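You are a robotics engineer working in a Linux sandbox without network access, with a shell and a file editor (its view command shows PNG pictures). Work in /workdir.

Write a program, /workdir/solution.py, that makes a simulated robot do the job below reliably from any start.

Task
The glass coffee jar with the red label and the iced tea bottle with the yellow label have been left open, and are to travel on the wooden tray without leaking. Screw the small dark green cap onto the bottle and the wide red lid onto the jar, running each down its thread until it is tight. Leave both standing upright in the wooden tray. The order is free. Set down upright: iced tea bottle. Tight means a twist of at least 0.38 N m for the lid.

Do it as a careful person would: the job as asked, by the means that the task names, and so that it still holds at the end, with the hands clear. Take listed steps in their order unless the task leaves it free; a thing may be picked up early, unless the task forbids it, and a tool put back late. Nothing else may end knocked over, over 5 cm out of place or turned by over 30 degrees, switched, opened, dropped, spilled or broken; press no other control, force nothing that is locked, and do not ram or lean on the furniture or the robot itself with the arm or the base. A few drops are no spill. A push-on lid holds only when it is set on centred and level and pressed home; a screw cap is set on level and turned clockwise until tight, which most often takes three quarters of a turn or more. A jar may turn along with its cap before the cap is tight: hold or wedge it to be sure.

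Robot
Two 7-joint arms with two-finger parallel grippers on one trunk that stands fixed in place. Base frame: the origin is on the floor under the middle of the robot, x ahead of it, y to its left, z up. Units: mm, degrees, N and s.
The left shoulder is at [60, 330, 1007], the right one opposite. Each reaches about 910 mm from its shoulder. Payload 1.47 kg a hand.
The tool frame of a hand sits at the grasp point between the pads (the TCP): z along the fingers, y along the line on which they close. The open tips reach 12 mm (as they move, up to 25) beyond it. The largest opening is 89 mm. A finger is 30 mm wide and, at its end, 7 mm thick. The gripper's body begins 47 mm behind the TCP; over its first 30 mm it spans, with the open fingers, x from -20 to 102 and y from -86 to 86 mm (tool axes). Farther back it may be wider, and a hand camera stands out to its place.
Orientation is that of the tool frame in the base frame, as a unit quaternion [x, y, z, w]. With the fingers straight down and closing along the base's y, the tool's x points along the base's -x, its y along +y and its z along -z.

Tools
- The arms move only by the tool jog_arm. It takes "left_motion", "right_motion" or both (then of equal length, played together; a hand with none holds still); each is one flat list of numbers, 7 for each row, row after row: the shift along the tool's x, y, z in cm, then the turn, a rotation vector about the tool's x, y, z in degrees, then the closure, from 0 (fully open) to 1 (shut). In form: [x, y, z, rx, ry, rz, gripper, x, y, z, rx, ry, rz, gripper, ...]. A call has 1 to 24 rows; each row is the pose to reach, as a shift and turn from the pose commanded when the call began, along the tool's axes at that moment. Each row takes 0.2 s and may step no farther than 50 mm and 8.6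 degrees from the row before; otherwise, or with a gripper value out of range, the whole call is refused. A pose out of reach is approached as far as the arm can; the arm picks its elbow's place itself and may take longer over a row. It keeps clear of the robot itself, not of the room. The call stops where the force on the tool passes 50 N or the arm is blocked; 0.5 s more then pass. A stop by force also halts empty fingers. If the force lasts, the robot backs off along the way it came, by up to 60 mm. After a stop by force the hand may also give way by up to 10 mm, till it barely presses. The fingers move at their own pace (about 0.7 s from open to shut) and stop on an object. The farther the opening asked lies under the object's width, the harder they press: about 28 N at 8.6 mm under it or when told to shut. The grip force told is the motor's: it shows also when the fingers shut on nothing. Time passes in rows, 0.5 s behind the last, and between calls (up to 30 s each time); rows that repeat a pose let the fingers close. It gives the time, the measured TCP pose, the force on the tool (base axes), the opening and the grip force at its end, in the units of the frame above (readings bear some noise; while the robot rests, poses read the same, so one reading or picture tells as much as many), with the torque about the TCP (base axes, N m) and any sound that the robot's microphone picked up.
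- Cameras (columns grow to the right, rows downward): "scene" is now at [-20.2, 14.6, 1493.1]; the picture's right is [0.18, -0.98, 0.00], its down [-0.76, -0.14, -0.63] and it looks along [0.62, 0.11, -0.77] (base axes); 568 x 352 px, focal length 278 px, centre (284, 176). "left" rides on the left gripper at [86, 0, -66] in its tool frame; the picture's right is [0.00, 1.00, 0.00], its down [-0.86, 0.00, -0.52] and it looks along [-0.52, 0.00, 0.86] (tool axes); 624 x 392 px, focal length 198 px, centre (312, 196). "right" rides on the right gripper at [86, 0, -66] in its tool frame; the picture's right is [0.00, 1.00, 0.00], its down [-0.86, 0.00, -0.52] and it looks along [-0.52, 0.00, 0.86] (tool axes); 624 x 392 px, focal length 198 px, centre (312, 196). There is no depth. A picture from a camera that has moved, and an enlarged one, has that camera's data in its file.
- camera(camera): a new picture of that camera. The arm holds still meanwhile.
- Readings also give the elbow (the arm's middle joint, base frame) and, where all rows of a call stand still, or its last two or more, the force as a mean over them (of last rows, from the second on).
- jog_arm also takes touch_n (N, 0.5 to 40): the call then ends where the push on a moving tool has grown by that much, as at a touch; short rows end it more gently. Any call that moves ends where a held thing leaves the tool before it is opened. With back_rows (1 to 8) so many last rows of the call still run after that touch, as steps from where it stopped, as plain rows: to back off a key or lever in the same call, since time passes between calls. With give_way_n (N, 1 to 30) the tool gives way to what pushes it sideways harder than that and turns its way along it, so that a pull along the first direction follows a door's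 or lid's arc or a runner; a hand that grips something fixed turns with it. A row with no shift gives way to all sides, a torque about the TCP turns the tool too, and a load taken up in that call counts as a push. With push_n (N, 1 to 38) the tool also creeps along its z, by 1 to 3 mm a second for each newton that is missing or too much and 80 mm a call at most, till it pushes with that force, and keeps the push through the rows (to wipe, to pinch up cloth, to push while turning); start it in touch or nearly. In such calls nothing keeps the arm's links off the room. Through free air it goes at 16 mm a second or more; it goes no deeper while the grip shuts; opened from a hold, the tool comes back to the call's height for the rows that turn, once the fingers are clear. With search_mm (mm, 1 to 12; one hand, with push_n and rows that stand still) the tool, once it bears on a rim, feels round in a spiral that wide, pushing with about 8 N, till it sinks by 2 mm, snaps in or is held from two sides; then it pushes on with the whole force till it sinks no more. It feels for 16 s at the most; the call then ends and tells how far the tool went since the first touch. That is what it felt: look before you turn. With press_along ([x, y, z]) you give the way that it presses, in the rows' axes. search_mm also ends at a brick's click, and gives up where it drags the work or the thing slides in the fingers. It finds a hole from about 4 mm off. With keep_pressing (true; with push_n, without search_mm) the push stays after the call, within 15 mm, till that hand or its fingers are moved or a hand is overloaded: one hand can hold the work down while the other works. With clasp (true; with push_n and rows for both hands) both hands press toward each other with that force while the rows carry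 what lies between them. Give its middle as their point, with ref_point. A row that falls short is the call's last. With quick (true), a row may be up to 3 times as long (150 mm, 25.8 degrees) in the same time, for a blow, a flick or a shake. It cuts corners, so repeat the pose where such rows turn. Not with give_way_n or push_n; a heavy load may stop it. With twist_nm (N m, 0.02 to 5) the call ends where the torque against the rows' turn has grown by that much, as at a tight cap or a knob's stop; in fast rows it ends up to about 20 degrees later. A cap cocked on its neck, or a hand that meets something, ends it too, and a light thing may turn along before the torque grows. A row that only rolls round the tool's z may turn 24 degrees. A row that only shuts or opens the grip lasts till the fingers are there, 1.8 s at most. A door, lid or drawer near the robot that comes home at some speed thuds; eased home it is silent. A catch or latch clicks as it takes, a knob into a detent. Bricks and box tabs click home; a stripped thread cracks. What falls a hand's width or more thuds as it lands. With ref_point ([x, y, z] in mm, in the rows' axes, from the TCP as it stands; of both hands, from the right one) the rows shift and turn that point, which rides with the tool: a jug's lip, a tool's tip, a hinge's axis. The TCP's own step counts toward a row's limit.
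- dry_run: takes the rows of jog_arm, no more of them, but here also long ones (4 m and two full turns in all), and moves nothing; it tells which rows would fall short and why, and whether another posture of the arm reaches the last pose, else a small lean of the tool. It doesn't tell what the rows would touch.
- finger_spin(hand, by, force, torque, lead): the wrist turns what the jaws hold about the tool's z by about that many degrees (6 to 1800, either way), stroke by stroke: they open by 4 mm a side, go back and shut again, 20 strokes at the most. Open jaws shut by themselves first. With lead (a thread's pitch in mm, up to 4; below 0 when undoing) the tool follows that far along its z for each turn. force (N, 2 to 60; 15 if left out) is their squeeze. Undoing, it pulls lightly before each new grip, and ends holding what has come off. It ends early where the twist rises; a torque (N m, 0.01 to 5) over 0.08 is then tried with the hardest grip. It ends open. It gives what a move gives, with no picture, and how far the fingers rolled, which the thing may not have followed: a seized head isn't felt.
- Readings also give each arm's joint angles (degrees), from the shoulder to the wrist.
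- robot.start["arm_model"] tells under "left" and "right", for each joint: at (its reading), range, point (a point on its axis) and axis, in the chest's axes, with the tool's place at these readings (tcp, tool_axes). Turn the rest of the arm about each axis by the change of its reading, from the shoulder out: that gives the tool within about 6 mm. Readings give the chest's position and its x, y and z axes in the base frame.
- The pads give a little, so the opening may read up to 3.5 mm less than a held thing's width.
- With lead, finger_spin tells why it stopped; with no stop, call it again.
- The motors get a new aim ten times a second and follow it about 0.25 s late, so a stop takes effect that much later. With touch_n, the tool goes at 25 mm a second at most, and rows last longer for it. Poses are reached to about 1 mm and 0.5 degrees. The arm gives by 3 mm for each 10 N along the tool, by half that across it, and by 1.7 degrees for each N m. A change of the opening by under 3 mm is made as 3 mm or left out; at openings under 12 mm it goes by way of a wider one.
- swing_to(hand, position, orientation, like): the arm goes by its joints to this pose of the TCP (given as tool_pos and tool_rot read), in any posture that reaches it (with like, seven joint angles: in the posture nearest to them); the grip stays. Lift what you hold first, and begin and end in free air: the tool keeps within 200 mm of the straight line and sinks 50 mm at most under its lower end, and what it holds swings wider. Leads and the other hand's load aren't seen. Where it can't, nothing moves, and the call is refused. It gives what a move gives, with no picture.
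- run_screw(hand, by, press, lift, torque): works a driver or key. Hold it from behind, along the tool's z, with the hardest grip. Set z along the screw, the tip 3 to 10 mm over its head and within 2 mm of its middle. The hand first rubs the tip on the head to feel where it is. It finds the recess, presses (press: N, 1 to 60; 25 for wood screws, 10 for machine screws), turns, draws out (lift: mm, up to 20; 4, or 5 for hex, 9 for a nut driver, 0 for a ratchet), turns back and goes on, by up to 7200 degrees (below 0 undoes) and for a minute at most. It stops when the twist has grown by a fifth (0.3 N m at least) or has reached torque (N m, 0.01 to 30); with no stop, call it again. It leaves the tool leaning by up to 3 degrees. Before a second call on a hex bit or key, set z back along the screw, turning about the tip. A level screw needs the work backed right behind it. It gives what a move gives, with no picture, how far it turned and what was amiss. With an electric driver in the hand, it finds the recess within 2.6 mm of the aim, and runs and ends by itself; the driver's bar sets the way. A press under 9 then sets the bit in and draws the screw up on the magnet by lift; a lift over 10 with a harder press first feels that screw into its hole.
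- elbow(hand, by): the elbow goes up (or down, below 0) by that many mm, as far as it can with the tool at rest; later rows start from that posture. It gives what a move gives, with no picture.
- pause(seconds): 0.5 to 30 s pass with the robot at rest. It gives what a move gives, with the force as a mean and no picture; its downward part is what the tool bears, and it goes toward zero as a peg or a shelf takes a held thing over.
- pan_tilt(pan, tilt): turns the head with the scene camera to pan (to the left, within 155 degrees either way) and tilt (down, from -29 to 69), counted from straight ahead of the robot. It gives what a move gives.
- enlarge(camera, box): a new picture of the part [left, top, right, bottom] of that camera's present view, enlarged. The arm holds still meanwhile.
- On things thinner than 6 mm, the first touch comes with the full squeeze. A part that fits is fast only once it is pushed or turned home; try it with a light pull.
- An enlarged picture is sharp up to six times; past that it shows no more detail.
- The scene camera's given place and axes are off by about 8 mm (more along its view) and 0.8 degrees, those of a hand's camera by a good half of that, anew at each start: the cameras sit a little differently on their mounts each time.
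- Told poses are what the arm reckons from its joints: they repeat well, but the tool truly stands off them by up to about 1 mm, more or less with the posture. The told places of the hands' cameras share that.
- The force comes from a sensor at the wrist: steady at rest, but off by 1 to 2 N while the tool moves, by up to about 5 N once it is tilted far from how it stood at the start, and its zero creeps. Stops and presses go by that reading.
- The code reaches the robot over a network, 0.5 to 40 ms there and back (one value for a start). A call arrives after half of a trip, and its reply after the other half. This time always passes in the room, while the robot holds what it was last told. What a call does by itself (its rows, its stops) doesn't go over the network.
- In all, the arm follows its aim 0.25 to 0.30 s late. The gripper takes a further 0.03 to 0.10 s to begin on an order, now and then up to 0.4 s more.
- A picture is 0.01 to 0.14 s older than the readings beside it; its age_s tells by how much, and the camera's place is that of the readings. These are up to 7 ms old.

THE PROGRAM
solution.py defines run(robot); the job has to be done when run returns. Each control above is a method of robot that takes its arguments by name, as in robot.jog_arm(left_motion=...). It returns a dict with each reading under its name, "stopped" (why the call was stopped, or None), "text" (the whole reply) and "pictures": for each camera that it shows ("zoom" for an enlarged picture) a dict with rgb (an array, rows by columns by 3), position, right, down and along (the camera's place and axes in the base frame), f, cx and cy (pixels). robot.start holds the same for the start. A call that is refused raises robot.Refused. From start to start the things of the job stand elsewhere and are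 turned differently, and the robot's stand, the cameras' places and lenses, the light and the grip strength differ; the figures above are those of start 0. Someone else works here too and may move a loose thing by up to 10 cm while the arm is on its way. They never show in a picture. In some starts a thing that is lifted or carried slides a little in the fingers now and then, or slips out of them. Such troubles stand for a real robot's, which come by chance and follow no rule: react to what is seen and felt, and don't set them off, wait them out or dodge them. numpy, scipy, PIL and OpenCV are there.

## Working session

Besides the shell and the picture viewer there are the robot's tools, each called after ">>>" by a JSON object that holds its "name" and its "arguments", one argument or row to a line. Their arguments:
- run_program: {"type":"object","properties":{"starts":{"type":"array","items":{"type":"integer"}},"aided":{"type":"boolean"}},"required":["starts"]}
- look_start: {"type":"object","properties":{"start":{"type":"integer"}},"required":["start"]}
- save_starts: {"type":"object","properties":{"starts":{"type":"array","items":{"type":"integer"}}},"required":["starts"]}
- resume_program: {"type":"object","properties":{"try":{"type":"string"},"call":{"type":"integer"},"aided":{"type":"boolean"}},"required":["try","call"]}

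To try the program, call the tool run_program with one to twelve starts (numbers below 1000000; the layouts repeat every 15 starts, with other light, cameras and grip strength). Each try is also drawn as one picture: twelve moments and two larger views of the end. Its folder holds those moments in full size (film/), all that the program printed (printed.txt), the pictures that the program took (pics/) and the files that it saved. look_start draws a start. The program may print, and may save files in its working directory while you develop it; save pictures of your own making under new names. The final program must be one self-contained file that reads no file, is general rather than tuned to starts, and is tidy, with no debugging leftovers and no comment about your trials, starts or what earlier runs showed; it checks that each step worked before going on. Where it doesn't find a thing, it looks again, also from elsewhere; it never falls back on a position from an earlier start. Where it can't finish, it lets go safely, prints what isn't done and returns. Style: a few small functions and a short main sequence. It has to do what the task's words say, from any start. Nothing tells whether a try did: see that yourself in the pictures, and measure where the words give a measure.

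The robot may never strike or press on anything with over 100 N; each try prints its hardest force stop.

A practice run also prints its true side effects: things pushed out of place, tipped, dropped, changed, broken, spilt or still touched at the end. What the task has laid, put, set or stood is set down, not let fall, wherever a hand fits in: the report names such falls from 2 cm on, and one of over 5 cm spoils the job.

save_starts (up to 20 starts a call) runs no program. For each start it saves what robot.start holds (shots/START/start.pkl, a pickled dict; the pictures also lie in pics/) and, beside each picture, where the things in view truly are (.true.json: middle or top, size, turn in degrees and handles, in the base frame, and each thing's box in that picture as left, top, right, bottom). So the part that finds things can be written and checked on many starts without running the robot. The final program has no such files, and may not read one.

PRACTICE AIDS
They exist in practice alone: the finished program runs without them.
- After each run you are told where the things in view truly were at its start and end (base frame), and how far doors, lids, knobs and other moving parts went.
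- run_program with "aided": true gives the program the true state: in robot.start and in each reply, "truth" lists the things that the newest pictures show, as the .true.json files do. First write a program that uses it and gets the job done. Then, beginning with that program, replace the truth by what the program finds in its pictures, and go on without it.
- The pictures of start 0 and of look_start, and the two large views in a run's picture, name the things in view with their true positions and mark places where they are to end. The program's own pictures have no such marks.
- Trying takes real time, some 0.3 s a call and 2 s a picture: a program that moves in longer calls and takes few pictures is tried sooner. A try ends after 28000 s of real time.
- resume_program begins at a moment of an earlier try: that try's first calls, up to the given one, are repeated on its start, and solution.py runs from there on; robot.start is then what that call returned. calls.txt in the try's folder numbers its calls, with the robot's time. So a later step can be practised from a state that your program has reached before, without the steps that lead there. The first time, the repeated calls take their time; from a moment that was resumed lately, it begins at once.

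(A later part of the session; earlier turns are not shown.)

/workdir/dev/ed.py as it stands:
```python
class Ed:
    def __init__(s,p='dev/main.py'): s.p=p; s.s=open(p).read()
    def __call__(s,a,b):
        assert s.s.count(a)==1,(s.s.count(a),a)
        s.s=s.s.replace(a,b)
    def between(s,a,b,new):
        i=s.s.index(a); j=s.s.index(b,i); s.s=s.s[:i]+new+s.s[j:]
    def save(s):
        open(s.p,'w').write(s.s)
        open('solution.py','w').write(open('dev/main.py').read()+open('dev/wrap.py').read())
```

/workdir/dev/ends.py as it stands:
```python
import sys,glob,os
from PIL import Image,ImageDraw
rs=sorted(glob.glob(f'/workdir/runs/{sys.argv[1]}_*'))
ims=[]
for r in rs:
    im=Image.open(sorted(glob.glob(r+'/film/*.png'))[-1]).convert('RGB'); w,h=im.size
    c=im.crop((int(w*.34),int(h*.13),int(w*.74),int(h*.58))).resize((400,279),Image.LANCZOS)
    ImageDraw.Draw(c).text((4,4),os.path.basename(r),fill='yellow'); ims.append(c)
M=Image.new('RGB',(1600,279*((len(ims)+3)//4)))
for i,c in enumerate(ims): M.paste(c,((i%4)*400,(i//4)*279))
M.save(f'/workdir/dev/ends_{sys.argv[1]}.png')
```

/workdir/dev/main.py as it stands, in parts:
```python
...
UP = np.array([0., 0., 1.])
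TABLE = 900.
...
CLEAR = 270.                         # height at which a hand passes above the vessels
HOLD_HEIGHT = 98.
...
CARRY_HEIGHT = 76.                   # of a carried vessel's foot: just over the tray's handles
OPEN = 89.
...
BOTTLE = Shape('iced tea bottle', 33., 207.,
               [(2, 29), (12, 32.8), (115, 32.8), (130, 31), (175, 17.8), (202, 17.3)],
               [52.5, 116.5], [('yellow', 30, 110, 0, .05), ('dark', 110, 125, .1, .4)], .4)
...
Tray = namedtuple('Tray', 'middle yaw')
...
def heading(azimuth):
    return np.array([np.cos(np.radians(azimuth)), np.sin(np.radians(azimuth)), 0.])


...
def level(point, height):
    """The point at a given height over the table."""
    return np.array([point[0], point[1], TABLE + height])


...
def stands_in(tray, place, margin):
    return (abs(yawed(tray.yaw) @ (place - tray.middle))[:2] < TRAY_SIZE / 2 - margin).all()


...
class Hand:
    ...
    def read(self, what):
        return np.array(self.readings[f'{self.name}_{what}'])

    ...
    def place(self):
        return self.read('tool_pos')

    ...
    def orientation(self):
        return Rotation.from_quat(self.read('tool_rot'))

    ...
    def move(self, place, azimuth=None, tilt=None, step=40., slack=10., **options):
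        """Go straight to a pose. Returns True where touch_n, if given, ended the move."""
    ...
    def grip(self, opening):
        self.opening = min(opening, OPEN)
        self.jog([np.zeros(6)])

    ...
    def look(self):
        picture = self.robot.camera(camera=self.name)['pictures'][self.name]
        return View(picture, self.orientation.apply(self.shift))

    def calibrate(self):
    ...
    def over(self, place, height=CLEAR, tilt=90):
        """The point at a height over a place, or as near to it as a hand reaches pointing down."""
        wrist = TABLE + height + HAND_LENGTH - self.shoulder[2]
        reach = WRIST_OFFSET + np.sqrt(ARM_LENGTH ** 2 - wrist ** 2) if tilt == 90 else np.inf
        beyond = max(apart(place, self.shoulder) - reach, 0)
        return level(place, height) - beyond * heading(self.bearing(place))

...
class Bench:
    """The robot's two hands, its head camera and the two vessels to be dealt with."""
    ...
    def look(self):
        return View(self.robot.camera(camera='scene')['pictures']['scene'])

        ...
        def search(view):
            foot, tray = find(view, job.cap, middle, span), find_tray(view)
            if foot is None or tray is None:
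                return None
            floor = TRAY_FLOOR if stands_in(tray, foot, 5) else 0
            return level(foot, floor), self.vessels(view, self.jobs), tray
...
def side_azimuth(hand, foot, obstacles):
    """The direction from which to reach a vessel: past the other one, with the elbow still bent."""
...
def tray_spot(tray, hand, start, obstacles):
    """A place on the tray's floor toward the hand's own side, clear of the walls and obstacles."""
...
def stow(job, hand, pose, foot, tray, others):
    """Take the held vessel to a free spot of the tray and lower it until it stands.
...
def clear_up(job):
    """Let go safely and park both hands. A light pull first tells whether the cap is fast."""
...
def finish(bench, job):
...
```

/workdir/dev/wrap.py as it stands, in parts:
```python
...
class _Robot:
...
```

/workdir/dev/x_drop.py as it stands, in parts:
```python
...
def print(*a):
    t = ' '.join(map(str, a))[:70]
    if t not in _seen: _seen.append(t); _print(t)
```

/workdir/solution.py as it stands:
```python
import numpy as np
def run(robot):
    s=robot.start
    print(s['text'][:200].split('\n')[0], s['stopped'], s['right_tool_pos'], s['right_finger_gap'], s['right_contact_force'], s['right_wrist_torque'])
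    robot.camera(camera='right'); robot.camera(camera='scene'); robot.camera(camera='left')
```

View /tmp/m.png

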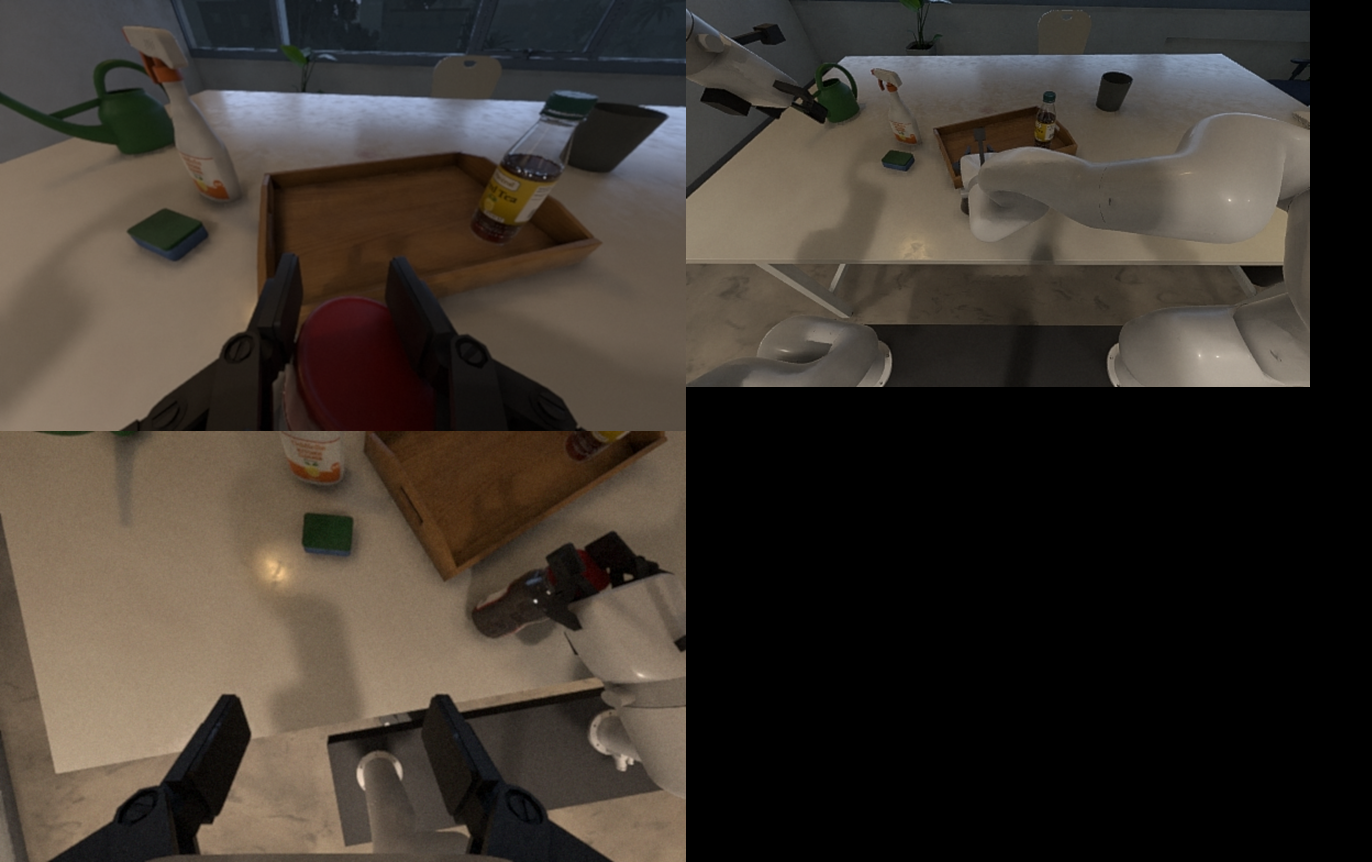

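```bash
cd /workdir; cat > /tmp/e6.py <<'E'
import sys; sys.path.insert(0,'dev')
from ed import Ed
e=Ed()
e('''    for place in foot, spot:
        hand.move(*pose(level(place, height)), step=25)
''','''    hand.move(*pose(level(foot, height)), step=25)
    hand.move(*pose(level(spot, height)), step=8)  # gently, not to drag over a vessel that slips
''')
e.save()
E
python /tmp/e6.py; cat > dev/x_slip.py <<'E'

# DEV: go on from the gripped jar
def run(robot):
    robot = _Robot(robot)
    bench = Bench(robot); bottle, job = bench.jobs; hand = job.holder
    bottle.capped = job.capped = bottle.stowed = True; bottle.reached = job.reached = .6
    hand.opening, hand.sideways, hand.azimuth = 0, True, 0
    job.top.azimuth = 0
    x, y, z = hand.orientation.as_matrix().T
    hand.azimuth, hand.tilt = np.degrees(np.arctan2(y[0], -y[1])), np.degrees(np.arctan2(-z[2], x[2]))
    foot = level(hand.place, 0); job.origin = level(foot, HOLD_HEIGHT), hand.azimuth, 10
    job.way_out = level(foot, CLEAR) - 100 * heading(hand.azimuth)
    others = [(BOTTLE, level((738, -161), 0))]
    def pose(place): return place + HOLD_HEIGHT * UP, side_azimuth(hand, place, others), 10
    try: stow(job, hand, pose, foot, Tray(level((754, -10), 9), 112), others)
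    except Trouble as t: print(t, hand.place, hand.read('finger_gap')); job.top.look()
    job.top.grip(OPEN)
    clear_up(job)
    for h in bench.hands: h.calibrate()
    finish(bench, job); print(job.stowed)
E
cat dev/main.py dev/wrap.py dev/x_slip.py > solution.py
```

```text
(no output)
```

>>> {"name": "resume_program", "arguments": {
  "try": "040_start197",
  "call": 266
}}

```text
start 197: the program ran to its end; ended at 488 s after 53 calls; force stops 0; side effects: none; picture: runs/043_start197/film.png
truly, at the start (base frame, mm): iced tea bottle middle [407.0, -137.0, 1001.0], turned -142.0 degrees; coffee jar middle [393.0, 90.0, 981.0], turned 41.0 degrees; tray top [754.0, -10.0, 909.0], turned 112.0 degrees; lid middle [408.0, 220.0, 913.0], turned -90.0 degrees; lid middle [440.0, -220.0, 907.0], turned -90.0 degrees
truly, at the end (base frame, mm): iced tea bottle middle [738.0, -161.0, 1010.0], turned -160.0 degrees; coffee jar middle [688.0, -29.0, 990.0], turned 15.0 degrees; tray top [754.0, -10.0, 909.0], turned 112.0 degrees; sponge middle [650.0, 360.0, 916.0]; spray bottle trigger middle [800.0, 395.0, 1125.0], turned to -0.0 degrees (shut 0.0, open 20.0); lid middle [738.0, -161.0, 1108.0], turned 71.0 degrees
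truly, parts that move: spray bottle trigger turns from 0 (shut) to 20 (open) degrees: -0 at the start, -0 to -0 on the way, -0 at the end
right arm: stopped in row 6 (right hand): the held thing left the tool; the commanded pose is now the measured one [ 433.    74.8 1075.1] 65.3
True
```

```bash
cd /workdir; grep -B3 ">> stow" runs/041_start197/log.txt | tail -4 | cut -c1-110; python - <<'E'
s=open('dev/x_slip.py').read()
a=s.index("    try: stow("); b=s.index("    job.top.grip(OPEN)")
s=s[:a]+'''    tray = Tray(level((754, -10), 9), 112); spot = tray_spot(tray, hand, foot, others)
    way = np.linspace(foot, level(spot, 0), 300)
    at = next(p for p in way if stands_in(tray, p, 5 + _OFF))
    hand.move(*pose(level(foot, CARRY_HEIGHT)), step=25); hand.move(*pose(level(at, CARRY_HEIGHT)), step=8)
    for o in 84, 0:
        try: hand.grip(o)
        except Trouble as t: print(t)
    print(hand.place, hand.read('finger_gap'), hand.read('contact_force')); job.top.look()
'''+s[b:]+"_OFF = 0\n"
open('dev/x_wall.py','w').write(s)
E
cat dev/main.py dev/wrap.py dev/x_wall.py > solution.py
```

```text
#258 t=412.4 jog r 1  [392.9  89.8 997.8] F [0.1 0.  0.3] T -0.02 gap 78.7 21.1 ['left_mean force: [0.57, -0.2
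#259 picture d037 scene carry_by_body
   TRAY (array([775., -25., 909.]), 111)
>> stow
```

>>> {"name": "resume_program", "arguments": {
  "try": "041_start197",
  "call": 259
}}

```text
start 197: the program crashed; ended at 425 s after 8 calls; force stops 0; side effects: coffee jar/cap is still touched; picture: runs/044_start197/film.png
truly, at the start (base frame, mm): iced tea bottle middle [407.0, -137.0, 1001.0], turned -142.0 degrees; coffee jar middle [393.0, 90.0, 981.0], turned 41.0 degrees; tray top [754.0, -10.0, 909.0], turned 112.0 degrees; lid middle [408.0, 220.0, 913.0], turned -90.0 degrees; lid middle [440.0, -220.0, 907.0], turned -90.0 degrees
truly, at the end (base frame, mm): iced tea bottle middle [737.0, -160.0, 1010.0], turned -161.0 degrees; coffee jar middle [431.0, 79.0, 986.0], turned 40.0 degrees; tray top [754.0, -10.0, 909.0], turned 112.0 degrees; lid middle [409.0, 87.0, 1055.0], turned 6.0 degrees; wooden tray middle [754.0, -10.0, 931.0], turned 112.0 degrees; sponge middle [650.0, 360.0, 916.0]; lid middle [737.0, -160.0, 1108.0], turned 70.0 degrees; spray bottle trigger middle [800.0, 395.0, 1125.0], turned to -0.0 degrees (shut 0.0, open 20.0)
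truly, parts that move: spray bottle trigger turns from 0 (shut) to 20 (open) degrees: -0 at the start, -0 to -0 on the way, -0 at the end
[ 580.5   19.8 1074.1] 76.2 [-0.1  0.5  0. ]
Traceback (most recent call last):
  File "solution.py", line 977, in run
    clear_up(job)
    ~~~~~~~~^^^^^
  File "solution.py", line 947, in g
    try: return fn(*a, **k)
                ~~^^^^^^^^^
  File "solution.py", line 853, in clear_up
    put_back(job, holder)
    ~~~~~~~~^^^^^^^^^^^^^
  File "solution.py", line 947, in g
    try: return fn(*a, **k)
                ~~^^^^^^^^^
  File "solution.py", line 844, in put_back
    hand.move(hand.over(place, hand.place[2] - TABLE, tilt), azimuth, tilt, step=25)
    ~~~~~~~~~^^^^^^^^^^^^^^^^^^^^^^^^^^^^^^^^^^^^^^^^^^^^^^^^^^^^^^^^^^^^^^^^^^^^^^^
  File "solution.py", line 352, in move
    if self.jog([np.r_[back.apply(pose[:3] - self.place),
       ~~~~~~~~^^^^^^^^^^^^^^^^^^^^^^^^^^^^^^^^^^^^^^^^^^
  File "solution.py", line 341, in jog
    return self.command(self.robot.jog_arm, **{f'{self.name}_motion': motion}, **options)
           ~~~~~~~~~~~~^^^^^^^^^^^^^^^^^^^^^^^^^^^^^^^^^^^^^^^^^^^^^^^^^^^^^^^^^^^^^^^^^^
  File "solution.py", line 334, in command
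    need(not stopped or asked and 'left the tool' not in stopped, f'{self.name} arm: {stopped}')
    ~~~~^^^^^^^^^^^^^^^^^^^^^^^^^^^^^^^^^^^^^^^^^^^^^^^^^^^^^^^^^^^^^^^^^^^^^^^^^^^^^^^^^^^^^^^^
  File "solution.py", line 59, in need
    raise Trouble(complaint)
<run_path>.Trouble: right arm: stopped in row 9 (right hand): the held thing left the tool; the commanded pose is now the measured one
```

```bash
cd /workdir; cat > /tmp/e7.py <<'E'
import sys; sys.path.insert(0,'dev')
from ed import Ed
e=Ed()
e('''    hand.move(*pose(level(spot, height)), step=8)  # gently, not to drag over a vessel that slips
''','''    hand.move(*pose(level(spot, height)), step=GENTLY)
''')
e("hand.move(hand.over(place, hand.place[2] - TABLE, tilt), azimuth, tilt, step=25)","hand.move(hand.over(place, hand.place[2] - TABLE, tilt), azimuth, tilt, step=GENTLY)")
e('''OPEN = 89.
''','''GENTLY = 8.                          # mm a row: a vessel that slips is then not dragged over
OPEN = 89.
''')
e.save()
E
python /tmp/e7.py; sed -i 's/^    clear_up(job)$/    retry(3, clear_up, job)/' dev/x_wall.py dev/x_slip.py; cat dev/main.py dev/wrap.py dev/x_wall.py > solution.py
```

```text
(no output)
```

>>> {"name": "resume_program", "arguments": {
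  "try": "041_start197",
  "call": 259
}}

```text
start 197: the program ran to its end; ended at 555 s after 99 calls; force stops 0; side effects: none; picture: runs/045_start197/film.png
truly, at the start (base frame, mm): iced tea bottle middle [407.0, -137.0, 1001.0], turned -142.0 degrees; coffee jar middle [393.0, 90.0, 981.0], turned 41.0 degrees; tray top [754.0, -10.0, 909.0], turned 112.0 degrees; lid middle [408.0, 220.0, 913.0], turned -90.0 degrees; lid middle [440.0, -220.0, 907.0], turned -90.0 degrees
truly, at the end (base frame, mm): iced tea bottle middle [737.0, -160.0, 1010.0], turned -161.0 degrees; coffee jar middle [695.0, -34.0, 990.0], turned 7.0 degrees; tray top [754.0, -10.0, 909.0], turned 112.0 degrees; sponge middle [650.0, 360.0, 916.0]; spray bottle trigger middle [800.0, 395.0, 1125.0], turned to -0.0 degrees (shut 0.0, open 20.0); lid middle [737.0, -160.0, 1108.0], turned 70.0 degrees
truly, parts that move: spray bottle trigger turns from 0 (shut) to 20 (open) degrees: -0 at the start, -0 to -0 on the way, -0 at the end
[ 581.4   20.1 1074.6] 76.5 [-0.3  0.1  0.1]
right arm: stopped in row 13 (right hand): the held thing left the tool; the commanded pose is now the measured one; trying again
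coffee jar: the coffee jar is not where it was
coffee jar: the coffee jar is not where it was
True
```

```bash
cd /workdir; sed -i 's/^_OFF = .*/_OFF = -25/' solution.py
```

```text
(no output)
```

>>> {"name": "resume_program", "arguments": {
  "try": "041_start197",
  "call": 259
}}

```text
start 197: the program ran to its end; ended at 739 s after 257 calls; force stops 0; side effects: coffee jar tipped; picture: runs/046_start197/film.png
truly, at the start (base frame, mm): iced tea bottle middle [407.0, -137.0, 1001.0], turned -142.0 degrees; coffee jar middle [393.0, 90.0, 981.0], turned 41.0 degrees; tray top [754.0, -10.0, 909.0], turned 112.0 degrees; lid middle [408.0, 220.0, 913.0], turned -90.0 degrees; lid middle [440.0, -220.0, 907.0], turned -90.0 degrees
truly, at the end (base frame, mm): iced tea bottle middle [737.0, -160.0, 1010.0], turned -161.0 degrees; coffee jar middle [419.0, 53.0, 940.0], turned 112.0 degrees; tray top [754.0, -10.0, 909.0], turned 112.0 degrees; sponge middle [650.0, 360.0, 916.0]; spray bottle trigger middle [800.0, 395.0, 1125.0], turned to -0.0 degrees (shut 0.0, open 20.0); lid middle [737.0, -160.0, 1108.0], turned 70.0 degrees
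truly, parts that move: spray bottle trigger turns from 0 (shut) to 20 (open) degrees: -0 at the start, -0 to -0 on the way, -0 at the end
[ 549.3   30.9 1078. ] 71.7 [-1.2 -2.4  3.6]
coffee jar: the coffee jar is not where it was
coffee jar: the coffee jar is not where it was
coffee jar: the coffee jar is not where it was
coffee jar: the coffee jar is not where it was
coffee jar: the coffee jar is not where it was
coffee jar: the coffee jar is not where it was
coffee jar: the coffee jar is not where it was
coffee jar: the coffee jar is not where it was
coffee jar: the coffee jar is not where it was
coffee jar: the coffee jar is not where it was
coffee jar: the coffee jar is not where it was
coffee jar: the coffee jar is not where it was
coffee jar: the coffee jar is not where it was
coffee jar: the coffee jar is not where it was
coffee jar: the coffee jar is not where it was
coffee jar: the coffee jar is not where it was
False
```

```bash
cd /workdir; sed -i 's/^_OFF = .*/_OFF = 25/' solution.py
```

```text
(no output)
```

>>> {"name": "resume_program", "arguments": {
  "try": "041_start197",
  "call": 259
}}

```text
start 197: the program ran to its end; ended at 463 s after 38 calls; force stops 0; side effects: coffee jar tipped; coffee jar was dropped, not set down; picture: runs/047_start197/film.png
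truly, at the start (base frame, mm): iced tea bottle middle [407.0, -137.0, 1001.0], turned -142.0 degrees; coffee jar middle [393.0, 90.0, 981.0], turned 41.0 degrees; tray top [754.0, -10.0, 909.0], turned 112.0 degrees; lid middle [408.0, 220.0, 913.0], turned -90.0 degrees; lid middle [440.0, -220.0, 907.0], turned -90.0 degrees
truly, at the end (base frame, mm): iced tea bottle middle [737.0, -160.0, 1010.0], turned -161.0 degrees; coffee jar middle [728.0, 123.0, 949.0], turned -76.0 degrees; tray top [754.0, -10.0, 909.0], turned 112.0 degrees; sponge middle [650.0, 360.0, 916.0]; spray bottle trigger middle [800.0, 395.0, 1125.0], turned to -0.0 degrees (shut 0.0, open 20.0); lid middle [737.0, -160.0, 1108.0], turned 70.0 degrees
truly, parts that move: spray bottle trigger turns from 0 (shut) to 20 (open) degrees: -0 at the start, -0 to -0 on the way, -0 at the end
[ 612.5    8.5 1074.1] 0.0 [-0.1  0.3  0. ]
coffee jar: the coffee jar is nowhere to be seen
False
```

```bash
cd /workdir; python - <<'E'
import glob,re,os
Z=[];S=[]
for r in sorted(glob.glob('runs/03[2-9]_*')+glob.glob('runs/041_*')):
    if not os.path.exists(r+'/log.txt'): continue
    L=open(r+'/log.txt').read().split('>> carry_by_body')[1:]
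    for seg in L:
        if '>> stow' not in seg: continue
        seg=seg.split('>> stow')[1].split('>> clear_up')[0]
        rows=re.findall(r'jog . (\d+) (\{.*?\})? *\[ *([-\d.]+) +([-\d.]+) +([-\d.]+) *\].*?gap ([\d.]+)',seg)
        if 'left the tool' in seg: S.append((os.path.basename(r)[4:],len(rows),re.search(r'row \d+',seg[seg.index('!! stow'):])[0])); continue
        z=[float(x[4]) for x in rows if x[1]]
        if z and float(rows[0][5])>70: Z.append(round(z[-1]-1007))
print(len(Z),sorted(Z)); print(S)
E
grep -h "left the tool" runs/02[6-9]_*/printed.txt runs/03[01]_*/printed.txt | cut -c1-170 | head -14
```

```text
48 [-1, -1, 0, 0, 0, 0, 0, 0, 0, 0, 0, 0, 0, 0, 0, 0, 0, 0, 0, 0, 0, 0, 0, 0, 0, 0, 0, 0, 0, 0, 0, 0, 0, 0, 0, 0, 0, 0, 1, 1, 1, 1, 1, 2, 4, 9, 9, 10]
[('start160', 1, 'row 4'), ('start167', 1, 'row 4'), ('start173', 1, 'row 4')]
0 up left arm: stopped in row 3 (left hand): the held thing left the tool; the commanded pose is now the measured one [ 567.   133.8 1117.9] 0.0
1 up left arm: stopped in row 3 (left hand): the held thing left the tool; the commanded pose is now the measured one [ 570.8  132.  1121.5] 0.0
left arm: stopped in row 4 (left hand): the held thing left the tool; the commanded pose is now the measured one; trying again
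left arm: stopped in row 6 (left hand): the held thing left the tool; the commanded pose is now the measured one; trying again
+2.6 +0.0 +0.0 +0.0 -0.9 up right arm: stopped in row 4 (right hand): the held thing left the tool; the commanded pose is now the measured one [ 380.8   38.3 1075.6] gap 
+0.0 +7.3 +0.1 +7.1 up right arm: stopped in row 4 (right hand): the held thing left the tool; the commanded pose is now the measured one [ 524.4  192.5 1074.5] gap 65.1
+2.7 +1.0 +0.2 +0.0 -0.1 +2.7 +0.7 up right arm: stopped in row 4 (right hand): the held thing left the tool; the commanded pose is now the measured one [ 500.8   79.5 10
+0.1 +0.2 +0.5 -0.6 up right arm: stopped in row 4 (right hand): the held thing left the tool; the commanded pose is now the measured one [ 388.7   90.7 1070.2] gap 65.2
coffee jar: left arm: stopped in row 6 (left hand): the held thing left the tool; the commanded pose is now the measured one
+0.0 +0.1 +0.2 +2.0 +2.7 +0.5 -0.4 -0.3 +0.5 up right arm: stopped in row 4 (right hand): the held thing left the tool; the commanded pose is now the measured one [ 385.3
+0.0 +6.0 -0.1 -0.1 +6.4 out right arm: stopped in row 4 (right hand): the held thing left the tool; the commanded pose is now the measured one [ 486.5  124.6 1074.7] gap
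```

```bash
cd /workdir; python - <<'E'
import sys; sys.path.insert(0,'dev')
from ed import Ed
e=Ed()
e("# mm a row: a vessel that slips is then not dragged over","# mm a row, so that a vessel that slips is not pulled over")
e.save()
E
cp dev/main.py dev/main_v10.py; cp dev/main.py solution.py; diff dev/main_v9.py solution.py; awk 'length>100' solution.py; grep -n -i "dev\b\|debug\|pickle\|truth\|open(" solution.py
```

```text
20a21
> GENTLY = 8.                          # mm a row, so that a vessel that slips is not pulled over
791,792c792,793
<     for place in foot, spot:
<         hand.move(*pose(level(place, height)), step=25)
---
>     hand.move(*pose(level(foot, height)), step=25)
>     hand.move(*pose(level(spot, height)), step=GENTLY)
844c845
<     hand.move(hand.over(place, hand.place[2] - TABLE, tilt), azimuth, tilt, step=25)
---
>     hand.move(hand.over(place, hand.place[2] - TABLE, tilt), azimuth, tilt, step=GENTLY)
```

>>> {"name": "run_program", "arguments": {
  "starts": [209,210,211,212,213,214,215,216,217,218,219,220]
}}

```text
start 209: the program ran to its end; ended at 447 s after 299 calls; force stops 0; side effects: none; picture: runs/048_start209/film.png
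truly, at the start (base frame, mm): iced tea bottle middle [372.0, -60.0, 1001.0], turned -165.0 degrees; coffee jar middle [420.0, 77.0, 981.0], turned -67.0 degrees; tray top [734.0, 25.0, 909.0], turned 3.0 degrees; lid middle [440.0, -220.0, 907.0], turned -90.0 degrees; lid middle [382.0, 220.0, 913.0], turned -90.0 degrees
truly, at the end (base frame, mm): iced tea bottle middle [612.0, -53.0, 1010.0], turned -180.0 degrees; coffee jar middle [603.0, 86.0, 990.0], turned -74.0 degrees; tray top [734.0, 25.0, 909.0], turned 3.0 degrees; spray bottle trigger middle [774.0, 395.0, 1125.0], turned to -0.0 degrees (shut 0.0, open 20.0); lid middle [603.0, 86.0, 1063.0], turned -12.0 degrees; lid middle [612.0, -53.0, 1108.0], turned -2.0 degrees; sponge middle [650.0, 360.0, 916.0]; spray bottle middle [762.0, 360.0, 1035.0], turned -110.0 degrees
truly, parts that move: spray bottle trigger turns from 0 (shut) to 20 (open) degrees: -0 at the start, -0 to -0 on the way, -0 at the end
iced tea bottle: tight at 0.49 N m, in the tray
coffee jar: tight at 0.62 N m, in the tray

start 210: the program ran to its end; ended at 545 s after 349 calls; force stops 0; side effects: none; picture: runs/048_start210/film.png
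truly, at the start (base frame, mm): iced tea bottle middle [549.0, -119.0, 1001.0], turned 117.0 degrees; coffee jar middle [544.0, 20.0, 981.0], turned 59.0 degrees; tray top [780.0, -50.0, 909.0], turned -90.0 degrees; lid middle [460.0, 170.0, 913.0], turned -90.0 degrees; lid middle [490.0, -270.0, 907.0], turned -90.0 degrees
truly, at the end (base frame, mm): iced tea bottle middle [712.0, -181.0, 1010.0], turned 106.0 degrees; coffee jar middle [708.0, -15.0, 990.0], turned 46.0 degrees; tray top [780.0, -50.0, 909.0], turned -90.0 degrees; lid middle [712.0, -181.0, 1108.0], turned 53.0 degrees
truly, parts that move: spray bottle trigger turns from 0 (shut) to 20 (open) degrees: -0 at the start, -0 to -0 on the way, -0 at the end
left arm: stopped in row 7 (left hand): the held thing left the tool; the commanded pose is now the measured one; trying again
coffee jar: the red lid is not on the coffee jar
iced tea bottle: tight at 0.55 N m, in the tray
coffee jar: tight at 0.63 N m, in the tray

start 211: the program ran to its end; ended at 439 s after 297 calls; force stops 0; side effects: none; picture: runs/048_start211/film.png
truly, at the start (base frame, mm): iced tea bottle middle [520.0, -113.0, 1001.0], turned -158.0 degrees; coffee jar middle [502.0, 78.0, 981.0], turned -115.0 degrees; tray top [827.0, -73.0, 909.0], turned 6.0 degrees; lid middle [440.0, -220.0, 907.0], turned -90.0 degrees
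truly, at the end (base frame, mm): iced tea bottle middle [706.0, -157.0, 1010.0], turned -168.0 degrees; coffee jar middle [729.0, -16.0, 990.0], turned -135.0 degrees; tray top [827.0, -73.0, 909.0], turned 6.0 degrees; lid middle [706.0, -157.0, 1108.0], turned 11.0 degrees; sponge middle [650.0, 360.0, 916.0]
truly, parts that move: spray bottle trigger turns from 0 (shut) to 20 (open) degrees: -0 at the start, -0 to -0 on the way, -0 at the end
iced tea bottle: tight at 0.49 N m, in the tray
coffee jar: tight at 0.60 N m, in the tray

start 212: the program ran to its end; ended at 445 s after 286 calls; force stops 0; side effects: none; picture: runs/048_start212/film.png
truly, at the start (base frame, mm): iced tea bottle middle [407.0, -137.0, 1001.0], turned -142.0 degrees; coffee jar middle [393.0, 90.0, 981.0], turned 41.0 degrees; tray top [754.0, -10.0, 909.0], turned 112.0 degrees; lid middle [408.0, 220.0, 913.0], turned -90.0 degrees; lid middle [440.0, -220.0, 907.0], turned -90.0 degrees
truly, at the end (base frame, mm): iced tea bottle middle [733.0, -160.0, 1010.0], turned -160.0 degrees; coffee jar middle [673.0, -13.0, 990.0], turned 13.0 degrees; tray top [754.0, -10.0, 909.0], turned 112.0 degrees; sponge middle [650.0, 360.0, 916.0]; spray bottle trigger middle [800.0, 395.0, 1125.0], turned to -0.0 degrees (shut 0.0, open 20.0); lid middle [733.0, -160.0, 1108.0], turned 67.0 degrees
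truly, parts that move: spray bottle trigger turns from 0 (shut) to 20 (open) degrees: -0 at the start, -0 to -0 on the way, -0 at the end
iced tea bottle: tight at 0.66 N m, in the tray
coffee jar: tight at 0.60 N m, in the tray

start 213: the program ran to its end; ended at 428 s after 290 calls; force stops 0; side effects: none; picture: runs/048_start213/film.png
truly, at the start (base frame, mm): iced tea bottle middle [431.0, -19.0, 1001.0], turned 23.0 degrees; coffee jar middle [572.0, 181.0, 981.0], turned 102.0 degrees; tray top [787.0, 50.0, 909.0], turned -90.0 degrees; lid middle [390.0, -170.0, 907.0], turned -90.0 degrees; lid middle [467.0, 270.0, 913.0], turned -90.0 degrees
truly, at the end (base frame, mm): iced tea bottle middle [709.0, -85.0, 1010.0], turned 2.0 degrees; coffee jar middle [718.0, 94.0, 990.0], turned 88.0 degrees; tray top [787.0, 50.0, 909.0], turned -90.0 degrees; sponge middle [600.0, 410.0, 916.0]; lid middle [709.0, -85.0, 1108.0], turned -16.0 degrees
truly, parts that move: spray bottle trigger turns from 0 (shut) to 20 (open) degrees: -0 at the start, -0 to -0 on the way, -0 at the end
iced tea bottle: tight at 0.66 N m, in the tray
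coffee jar: tight at 0.62 N m, in the tray

start 214: the program ran to its end; ended at 502 s after 328 calls; force stops 0; side effects: none; picture: runs/048_start214/film.png
truly, at the start (base frame, mm): iced tea bottle middle [463.0, -23.0, 1001.0], turned -148.0 degrees; coffee jar middle [549.0, 164.0, 981.0], turned -111.0 degrees; tray top [806.0, 38.0, 909.0], turned -93.0 degrees; lid middle [490.0, -220.0, 907.0], turned -90.0 degrees; lid middle [452.0, 220.0, 913.0], turned -90.0 degrees
truly, at the end (base frame, mm): iced tea bottle middle [720.0, -89.0, 1010.0], turned -167.0 degrees; coffee jar middle [730.0, 71.0, 990.0], turned -134.0 degrees; tray top [806.0, 38.0, 909.0], turned -93.0 degrees; sponge middle [700.0, 360.0, 916.0]
truly, parts that move: spray bottle trigger turns from 0 (shut) to 20 (open) degrees: -0 at the start, -0 to -0 on the way, -0 at the end
coffee jar: the red lid does not seat
iced tea bottle: tight at 0.55 N m, in the tray
coffee jar: tight at 0.62 N m, in the tray

start 215: the program ran to its end; ended at 430 s after 291 calls; force stops 0; side effects: none; picture: runs/048_start215/film.png
truly, at the start (base frame, mm): iced tea bottle middle [557.0, -110.0, 1001.0], turned -147.0 degrees; coffee jar middle [529.0, 20.0, 981.0], turned -174.0 degrees; tray top [817.0, -90.0, 909.0], turned -91.0 degrees; lid middle [543.0, 170.0, 913.0], turned -90.0 degrees; lid middle [440.0, -270.0, 907.0], turned -90.0 degrees; sponge middle [650.0, 310.0, 916.0]
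truly, at the end (base frame, mm): iced tea bottle middle [746.0, -219.0, 1010.0], turned -163.0 degrees; coffee jar middle [741.0, -60.0, 990.0], turned 168.0 degrees; tray top [817.0, -90.0, 909.0], turned -91.0 degrees; lid middle [746.0, -219.0, 1108.0], turned 22.0 degrees; sponge middle [650.0, 310.0, 916.0]
truly, parts that move: spray bottle trigger turns from 0 (shut) to 20 (open) degrees: -0 at the start, -0 to -0 on the way, -0 at the end
iced tea bottle: tight at 0.60 N m, in the tray
coffee jar: tight at 0.60 N m, in the tray

start 216: the program ran to its end; ended at 436 s after 297 calls; force stops 0; side effects: none; picture: runs/048_start216/film.png
truly, at the start (base frame, mm): iced tea bottle middle [528.0, -80.0, 1001.0], turned 95.0 degrees; coffee jar middle [541.0, 41.0, 981.0], turned -170.0 degrees; tray top [798.0, 0.0, 909.0], turned -90.0 degrees; lid middle [478.0, 220.0, 913.0], turned -90.0 degrees; lid middle [440.0, -220.0, 907.0], turned -90.0 degrees
truly, at the end (base frame, mm): iced tea bottle middle [726.0, -129.0, 1010.0], turned 83.0 degrees; coffee jar middle [737.0, 32.0, 990.0], turned -179.0 degrees; tray top [798.0, 0.0, 909.0], turned -90.0 degrees; sponge middle [650.0, 360.0, 916.0]; lid middle [726.0, -129.0, 1108.0], turned 11.0 degrees
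truly, parts that move: spray bottle trigger turns from 0 (shut) to 20 (open) degrees: -0 at the start, -0 to -0 on the way, -0 at the end
iced tea bottle: tight at 0.67 N m, in the tray
coffee jar: tight at 0.61 N m, in the tray

start 217: the program ran to its end; ended at 436 s after 296 calls; force stops 0; side effects: none; picture: runs/048_start217/film.png
truly, at the start (base frame, mm): iced tea bottle middle [433.0, -85.0, 1001.0], turned 45.0 degrees; coffee jar middle [431.0, 145.0, 981.0], turned -3.0 degrees; tray top [793.0, -4.0, 909.0], turned 180.0 degrees; lid middle [440.0, -220.0, 907.0], turned -90.0 degrees; lid middle [440.0, 266.0, 913.0], turned -90.0 degrees
truly, at the end (base frame, mm): iced tea bottle middle [662.0, -76.0, 1010.0], turned 33.0 degrees; coffee jar middle [666.0, 57.0, 990.0], turned -22.0 degrees; tray top [793.0, -4.0, 909.0], turned 180.0 degrees; sponge middle [650.0, 360.0, 916.0]; lid middle [662.0, -76.0, 1108.0], turned 51.0 degrees
truly, parts that move: spray bottle trigger turns from 0 (shut) to 20 (open) degrees: -0 at the start, -0 to -0 on the way, -0 at the end
right arm: it found no way there; nothing moved; trying again
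iced tea bottle: tight at 0.52 N m, in the tray
coffee jar: tight at 0.62 N m, in the tray

start 218: the program ran to its end; ended at 491 s after 326 calls; force stops 0; side effects: none; picture: runs/048_start218/film.png
truly, at the start (base frame, mm): iced tea bottle middle [528.0, -81.0, 1001.0], turned -159.0 degrees; coffee jar middle [440.0, 151.0, 981.0], turned -141.0 degrees; tray top [760.0, 41.0, 909.0], turned -90.0 degrees; lid middle [440.0, 261.0, 913.0], turned -90.0 degrees; lid middle [440.0, -220.0, 907.0], turned -90.0 degrees
truly, at the end (base frame, mm): iced tea bottle middle [688.0, -85.0, 1010.0], turned -168.0 degrees; coffee jar middle [684.0, 106.0, 990.0], turned -160.0 degrees; tray top [760.0, 41.0, 909.0], turned -90.0 degrees; sponge middle [650.0, 360.0, 916.0]; lid middle [684.0, 106.0, 1063.0], turned -59.0 degrees; lid middle [688.0, -85.0, 1108.0], turned 14.0 degrees
truly, parts that move: spray bottle trigger turns from 0 (shut) to 20 (open) degrees: -0 at the start, -0 to -0 on the way, -0 at the end
coffee jar: the red lid does not seat
iced tea bottle: tight at 0.61 N m, in the tray
coffee jar: tight at 0.62 N m, in the tray

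start 219: the program ran to its end; ended at 431 s after 286 calls; force stops 0; side effects: none; picture: runs/048_start219/film.png
truly, at the start (base frame, mm): iced tea bottle middle [370.0, -149.0, 1001.0], turned 47.0 degrees; coffee jar middle [443.0, -20.0, 981.0], turned 115.0 degrees; tray top [760.0, -92.0, 909.0], turned -90.0 degrees; lid middle [440.0, -270.0, 907.0], turned -90.0 degrees; lid middle [440.0, 128.0, 913.0], turned -90.0 degrees
truly, at the end (base frame, mm): iced tea bottle middle [683.0, -219.0, 1010.0], turned 26.0 degrees; coffee jar middle [697.0, -74.0, 990.0], turned 92.0 degrees; tray top [760.0, -92.0, 909.0], turned -90.0 degrees; lid middle [683.0, -219.0, 1108.0], turned 8.0 degrees; sponge middle [650.0, 310.0, 916.0]
truly, parts that move: spray bottle trigger turns from 0 (shut) to 20 (open) degrees: -0 at the start, -0 to -0 on the way, -0 at the end
iced tea bottle: tight at 0.59 N m, in the tray
coffee jar: tight at 0.60 N m, in the tray

start 220: the program ran to its end; ended at 440 s after 294 calls; force stops 0; side effects: none; picture: runs/048_start220/film.png
truly, at the start (base frame, mm): iced tea bottle middle [479.0, -190.0, 1001.0], turned -16.0 degrees; coffee jar middle [463.0, 72.0, 981.0], turned -157.0 degrees; tray top [806.0, -114.0, 909.0], turned 19.0 degrees; lid middle [452.0, 170.0, 913.0], turned -90.0 degrees; lid middle [390.0, -270.0, 907.0], turned -90.0 degrees; sponge middle [600.0, 310.0, 916.0]
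truly, at the end (base frame, mm): iced tea bottle middle [706.0, -220.0, 1010.0], turned -27.0 degrees; coffee jar middle [657.0, -82.0, 990.0], turned -178.0 degrees; tray top [806.0, -114.0, 909.0], turned 18.0 degrees; lid middle [706.0, -220.0, 1108.0], turned 136.0 degrees; sponge middle [600.0, 310.0, 916.0]; lid middle [657.0, -82.0, 1063.0], turned -71.0 degrees
truly, parts that move: spray bottle trigger turns from 0 (shut) to 20 (open) degrees: -0 at the start, -0 to -0 on the way, -0 at the end
iced tea bottle: tight at 0.59 N m, in the tray
coffee jar: tight at 0.62 N m, in the tray
```

```bash
cd /workdir; python dev/ends.py 048; cmp solution.py dev/main.py && echo same; wc -l solution.py
```

```text
same
909 solution.py
```

View /workdir/dev/ends_048.png

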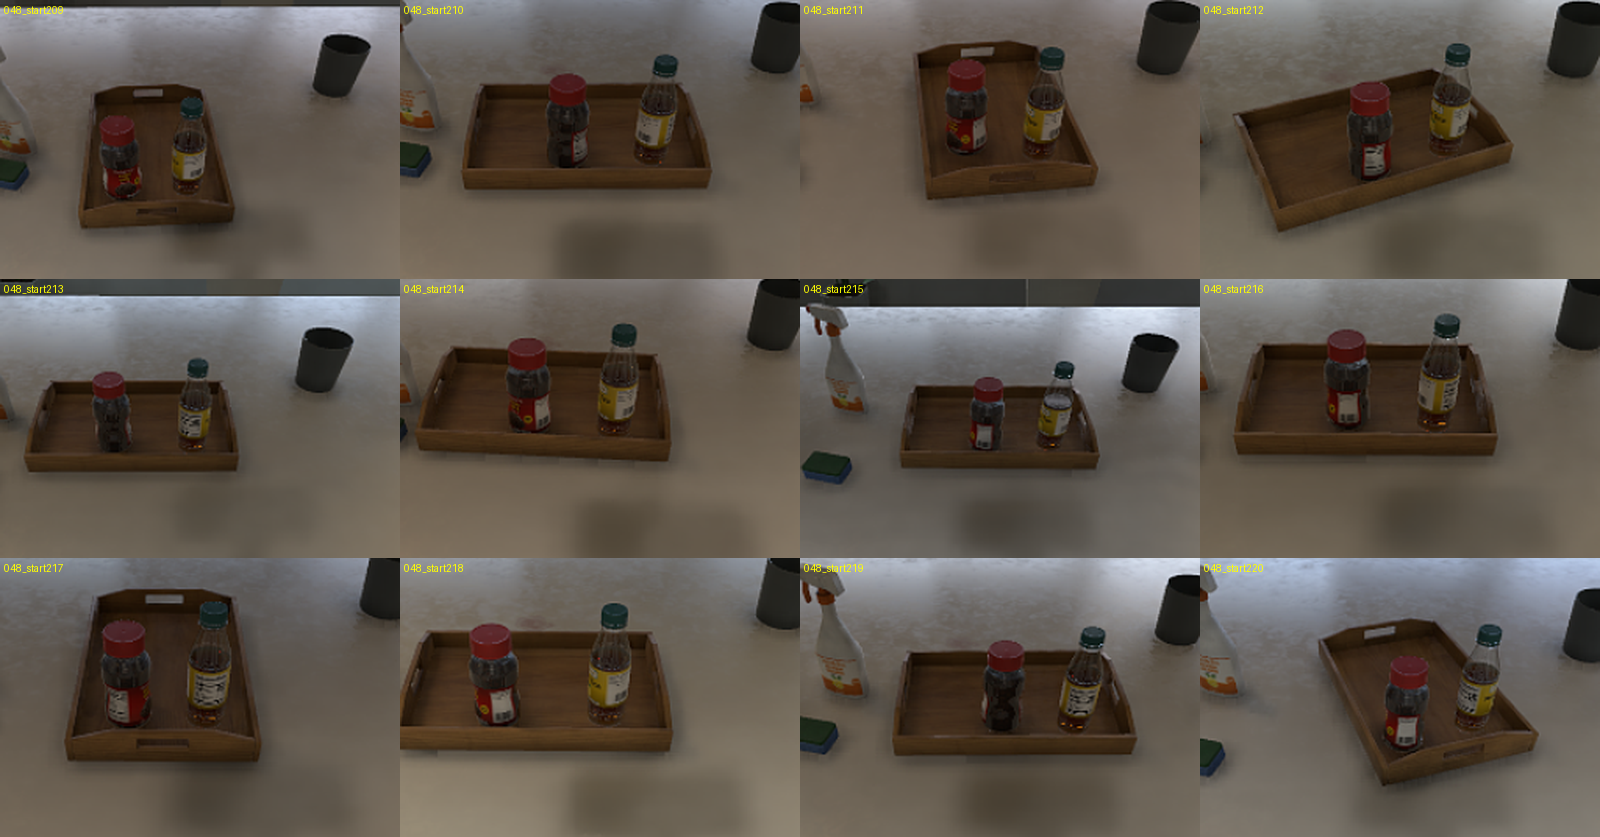

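```bash
cd /workdir && cmp solution.py dev/main_v10.py && echo same && python3 -m py_compile solution.py && echo compiles && wc -l solution.py && grep -nE "open\(|pickle|truth|np\.load|imwrite|imread" solution.py; echo "grep rc=$?"
```

```text
same
compiles
909 solution.py
grep rc=1
```

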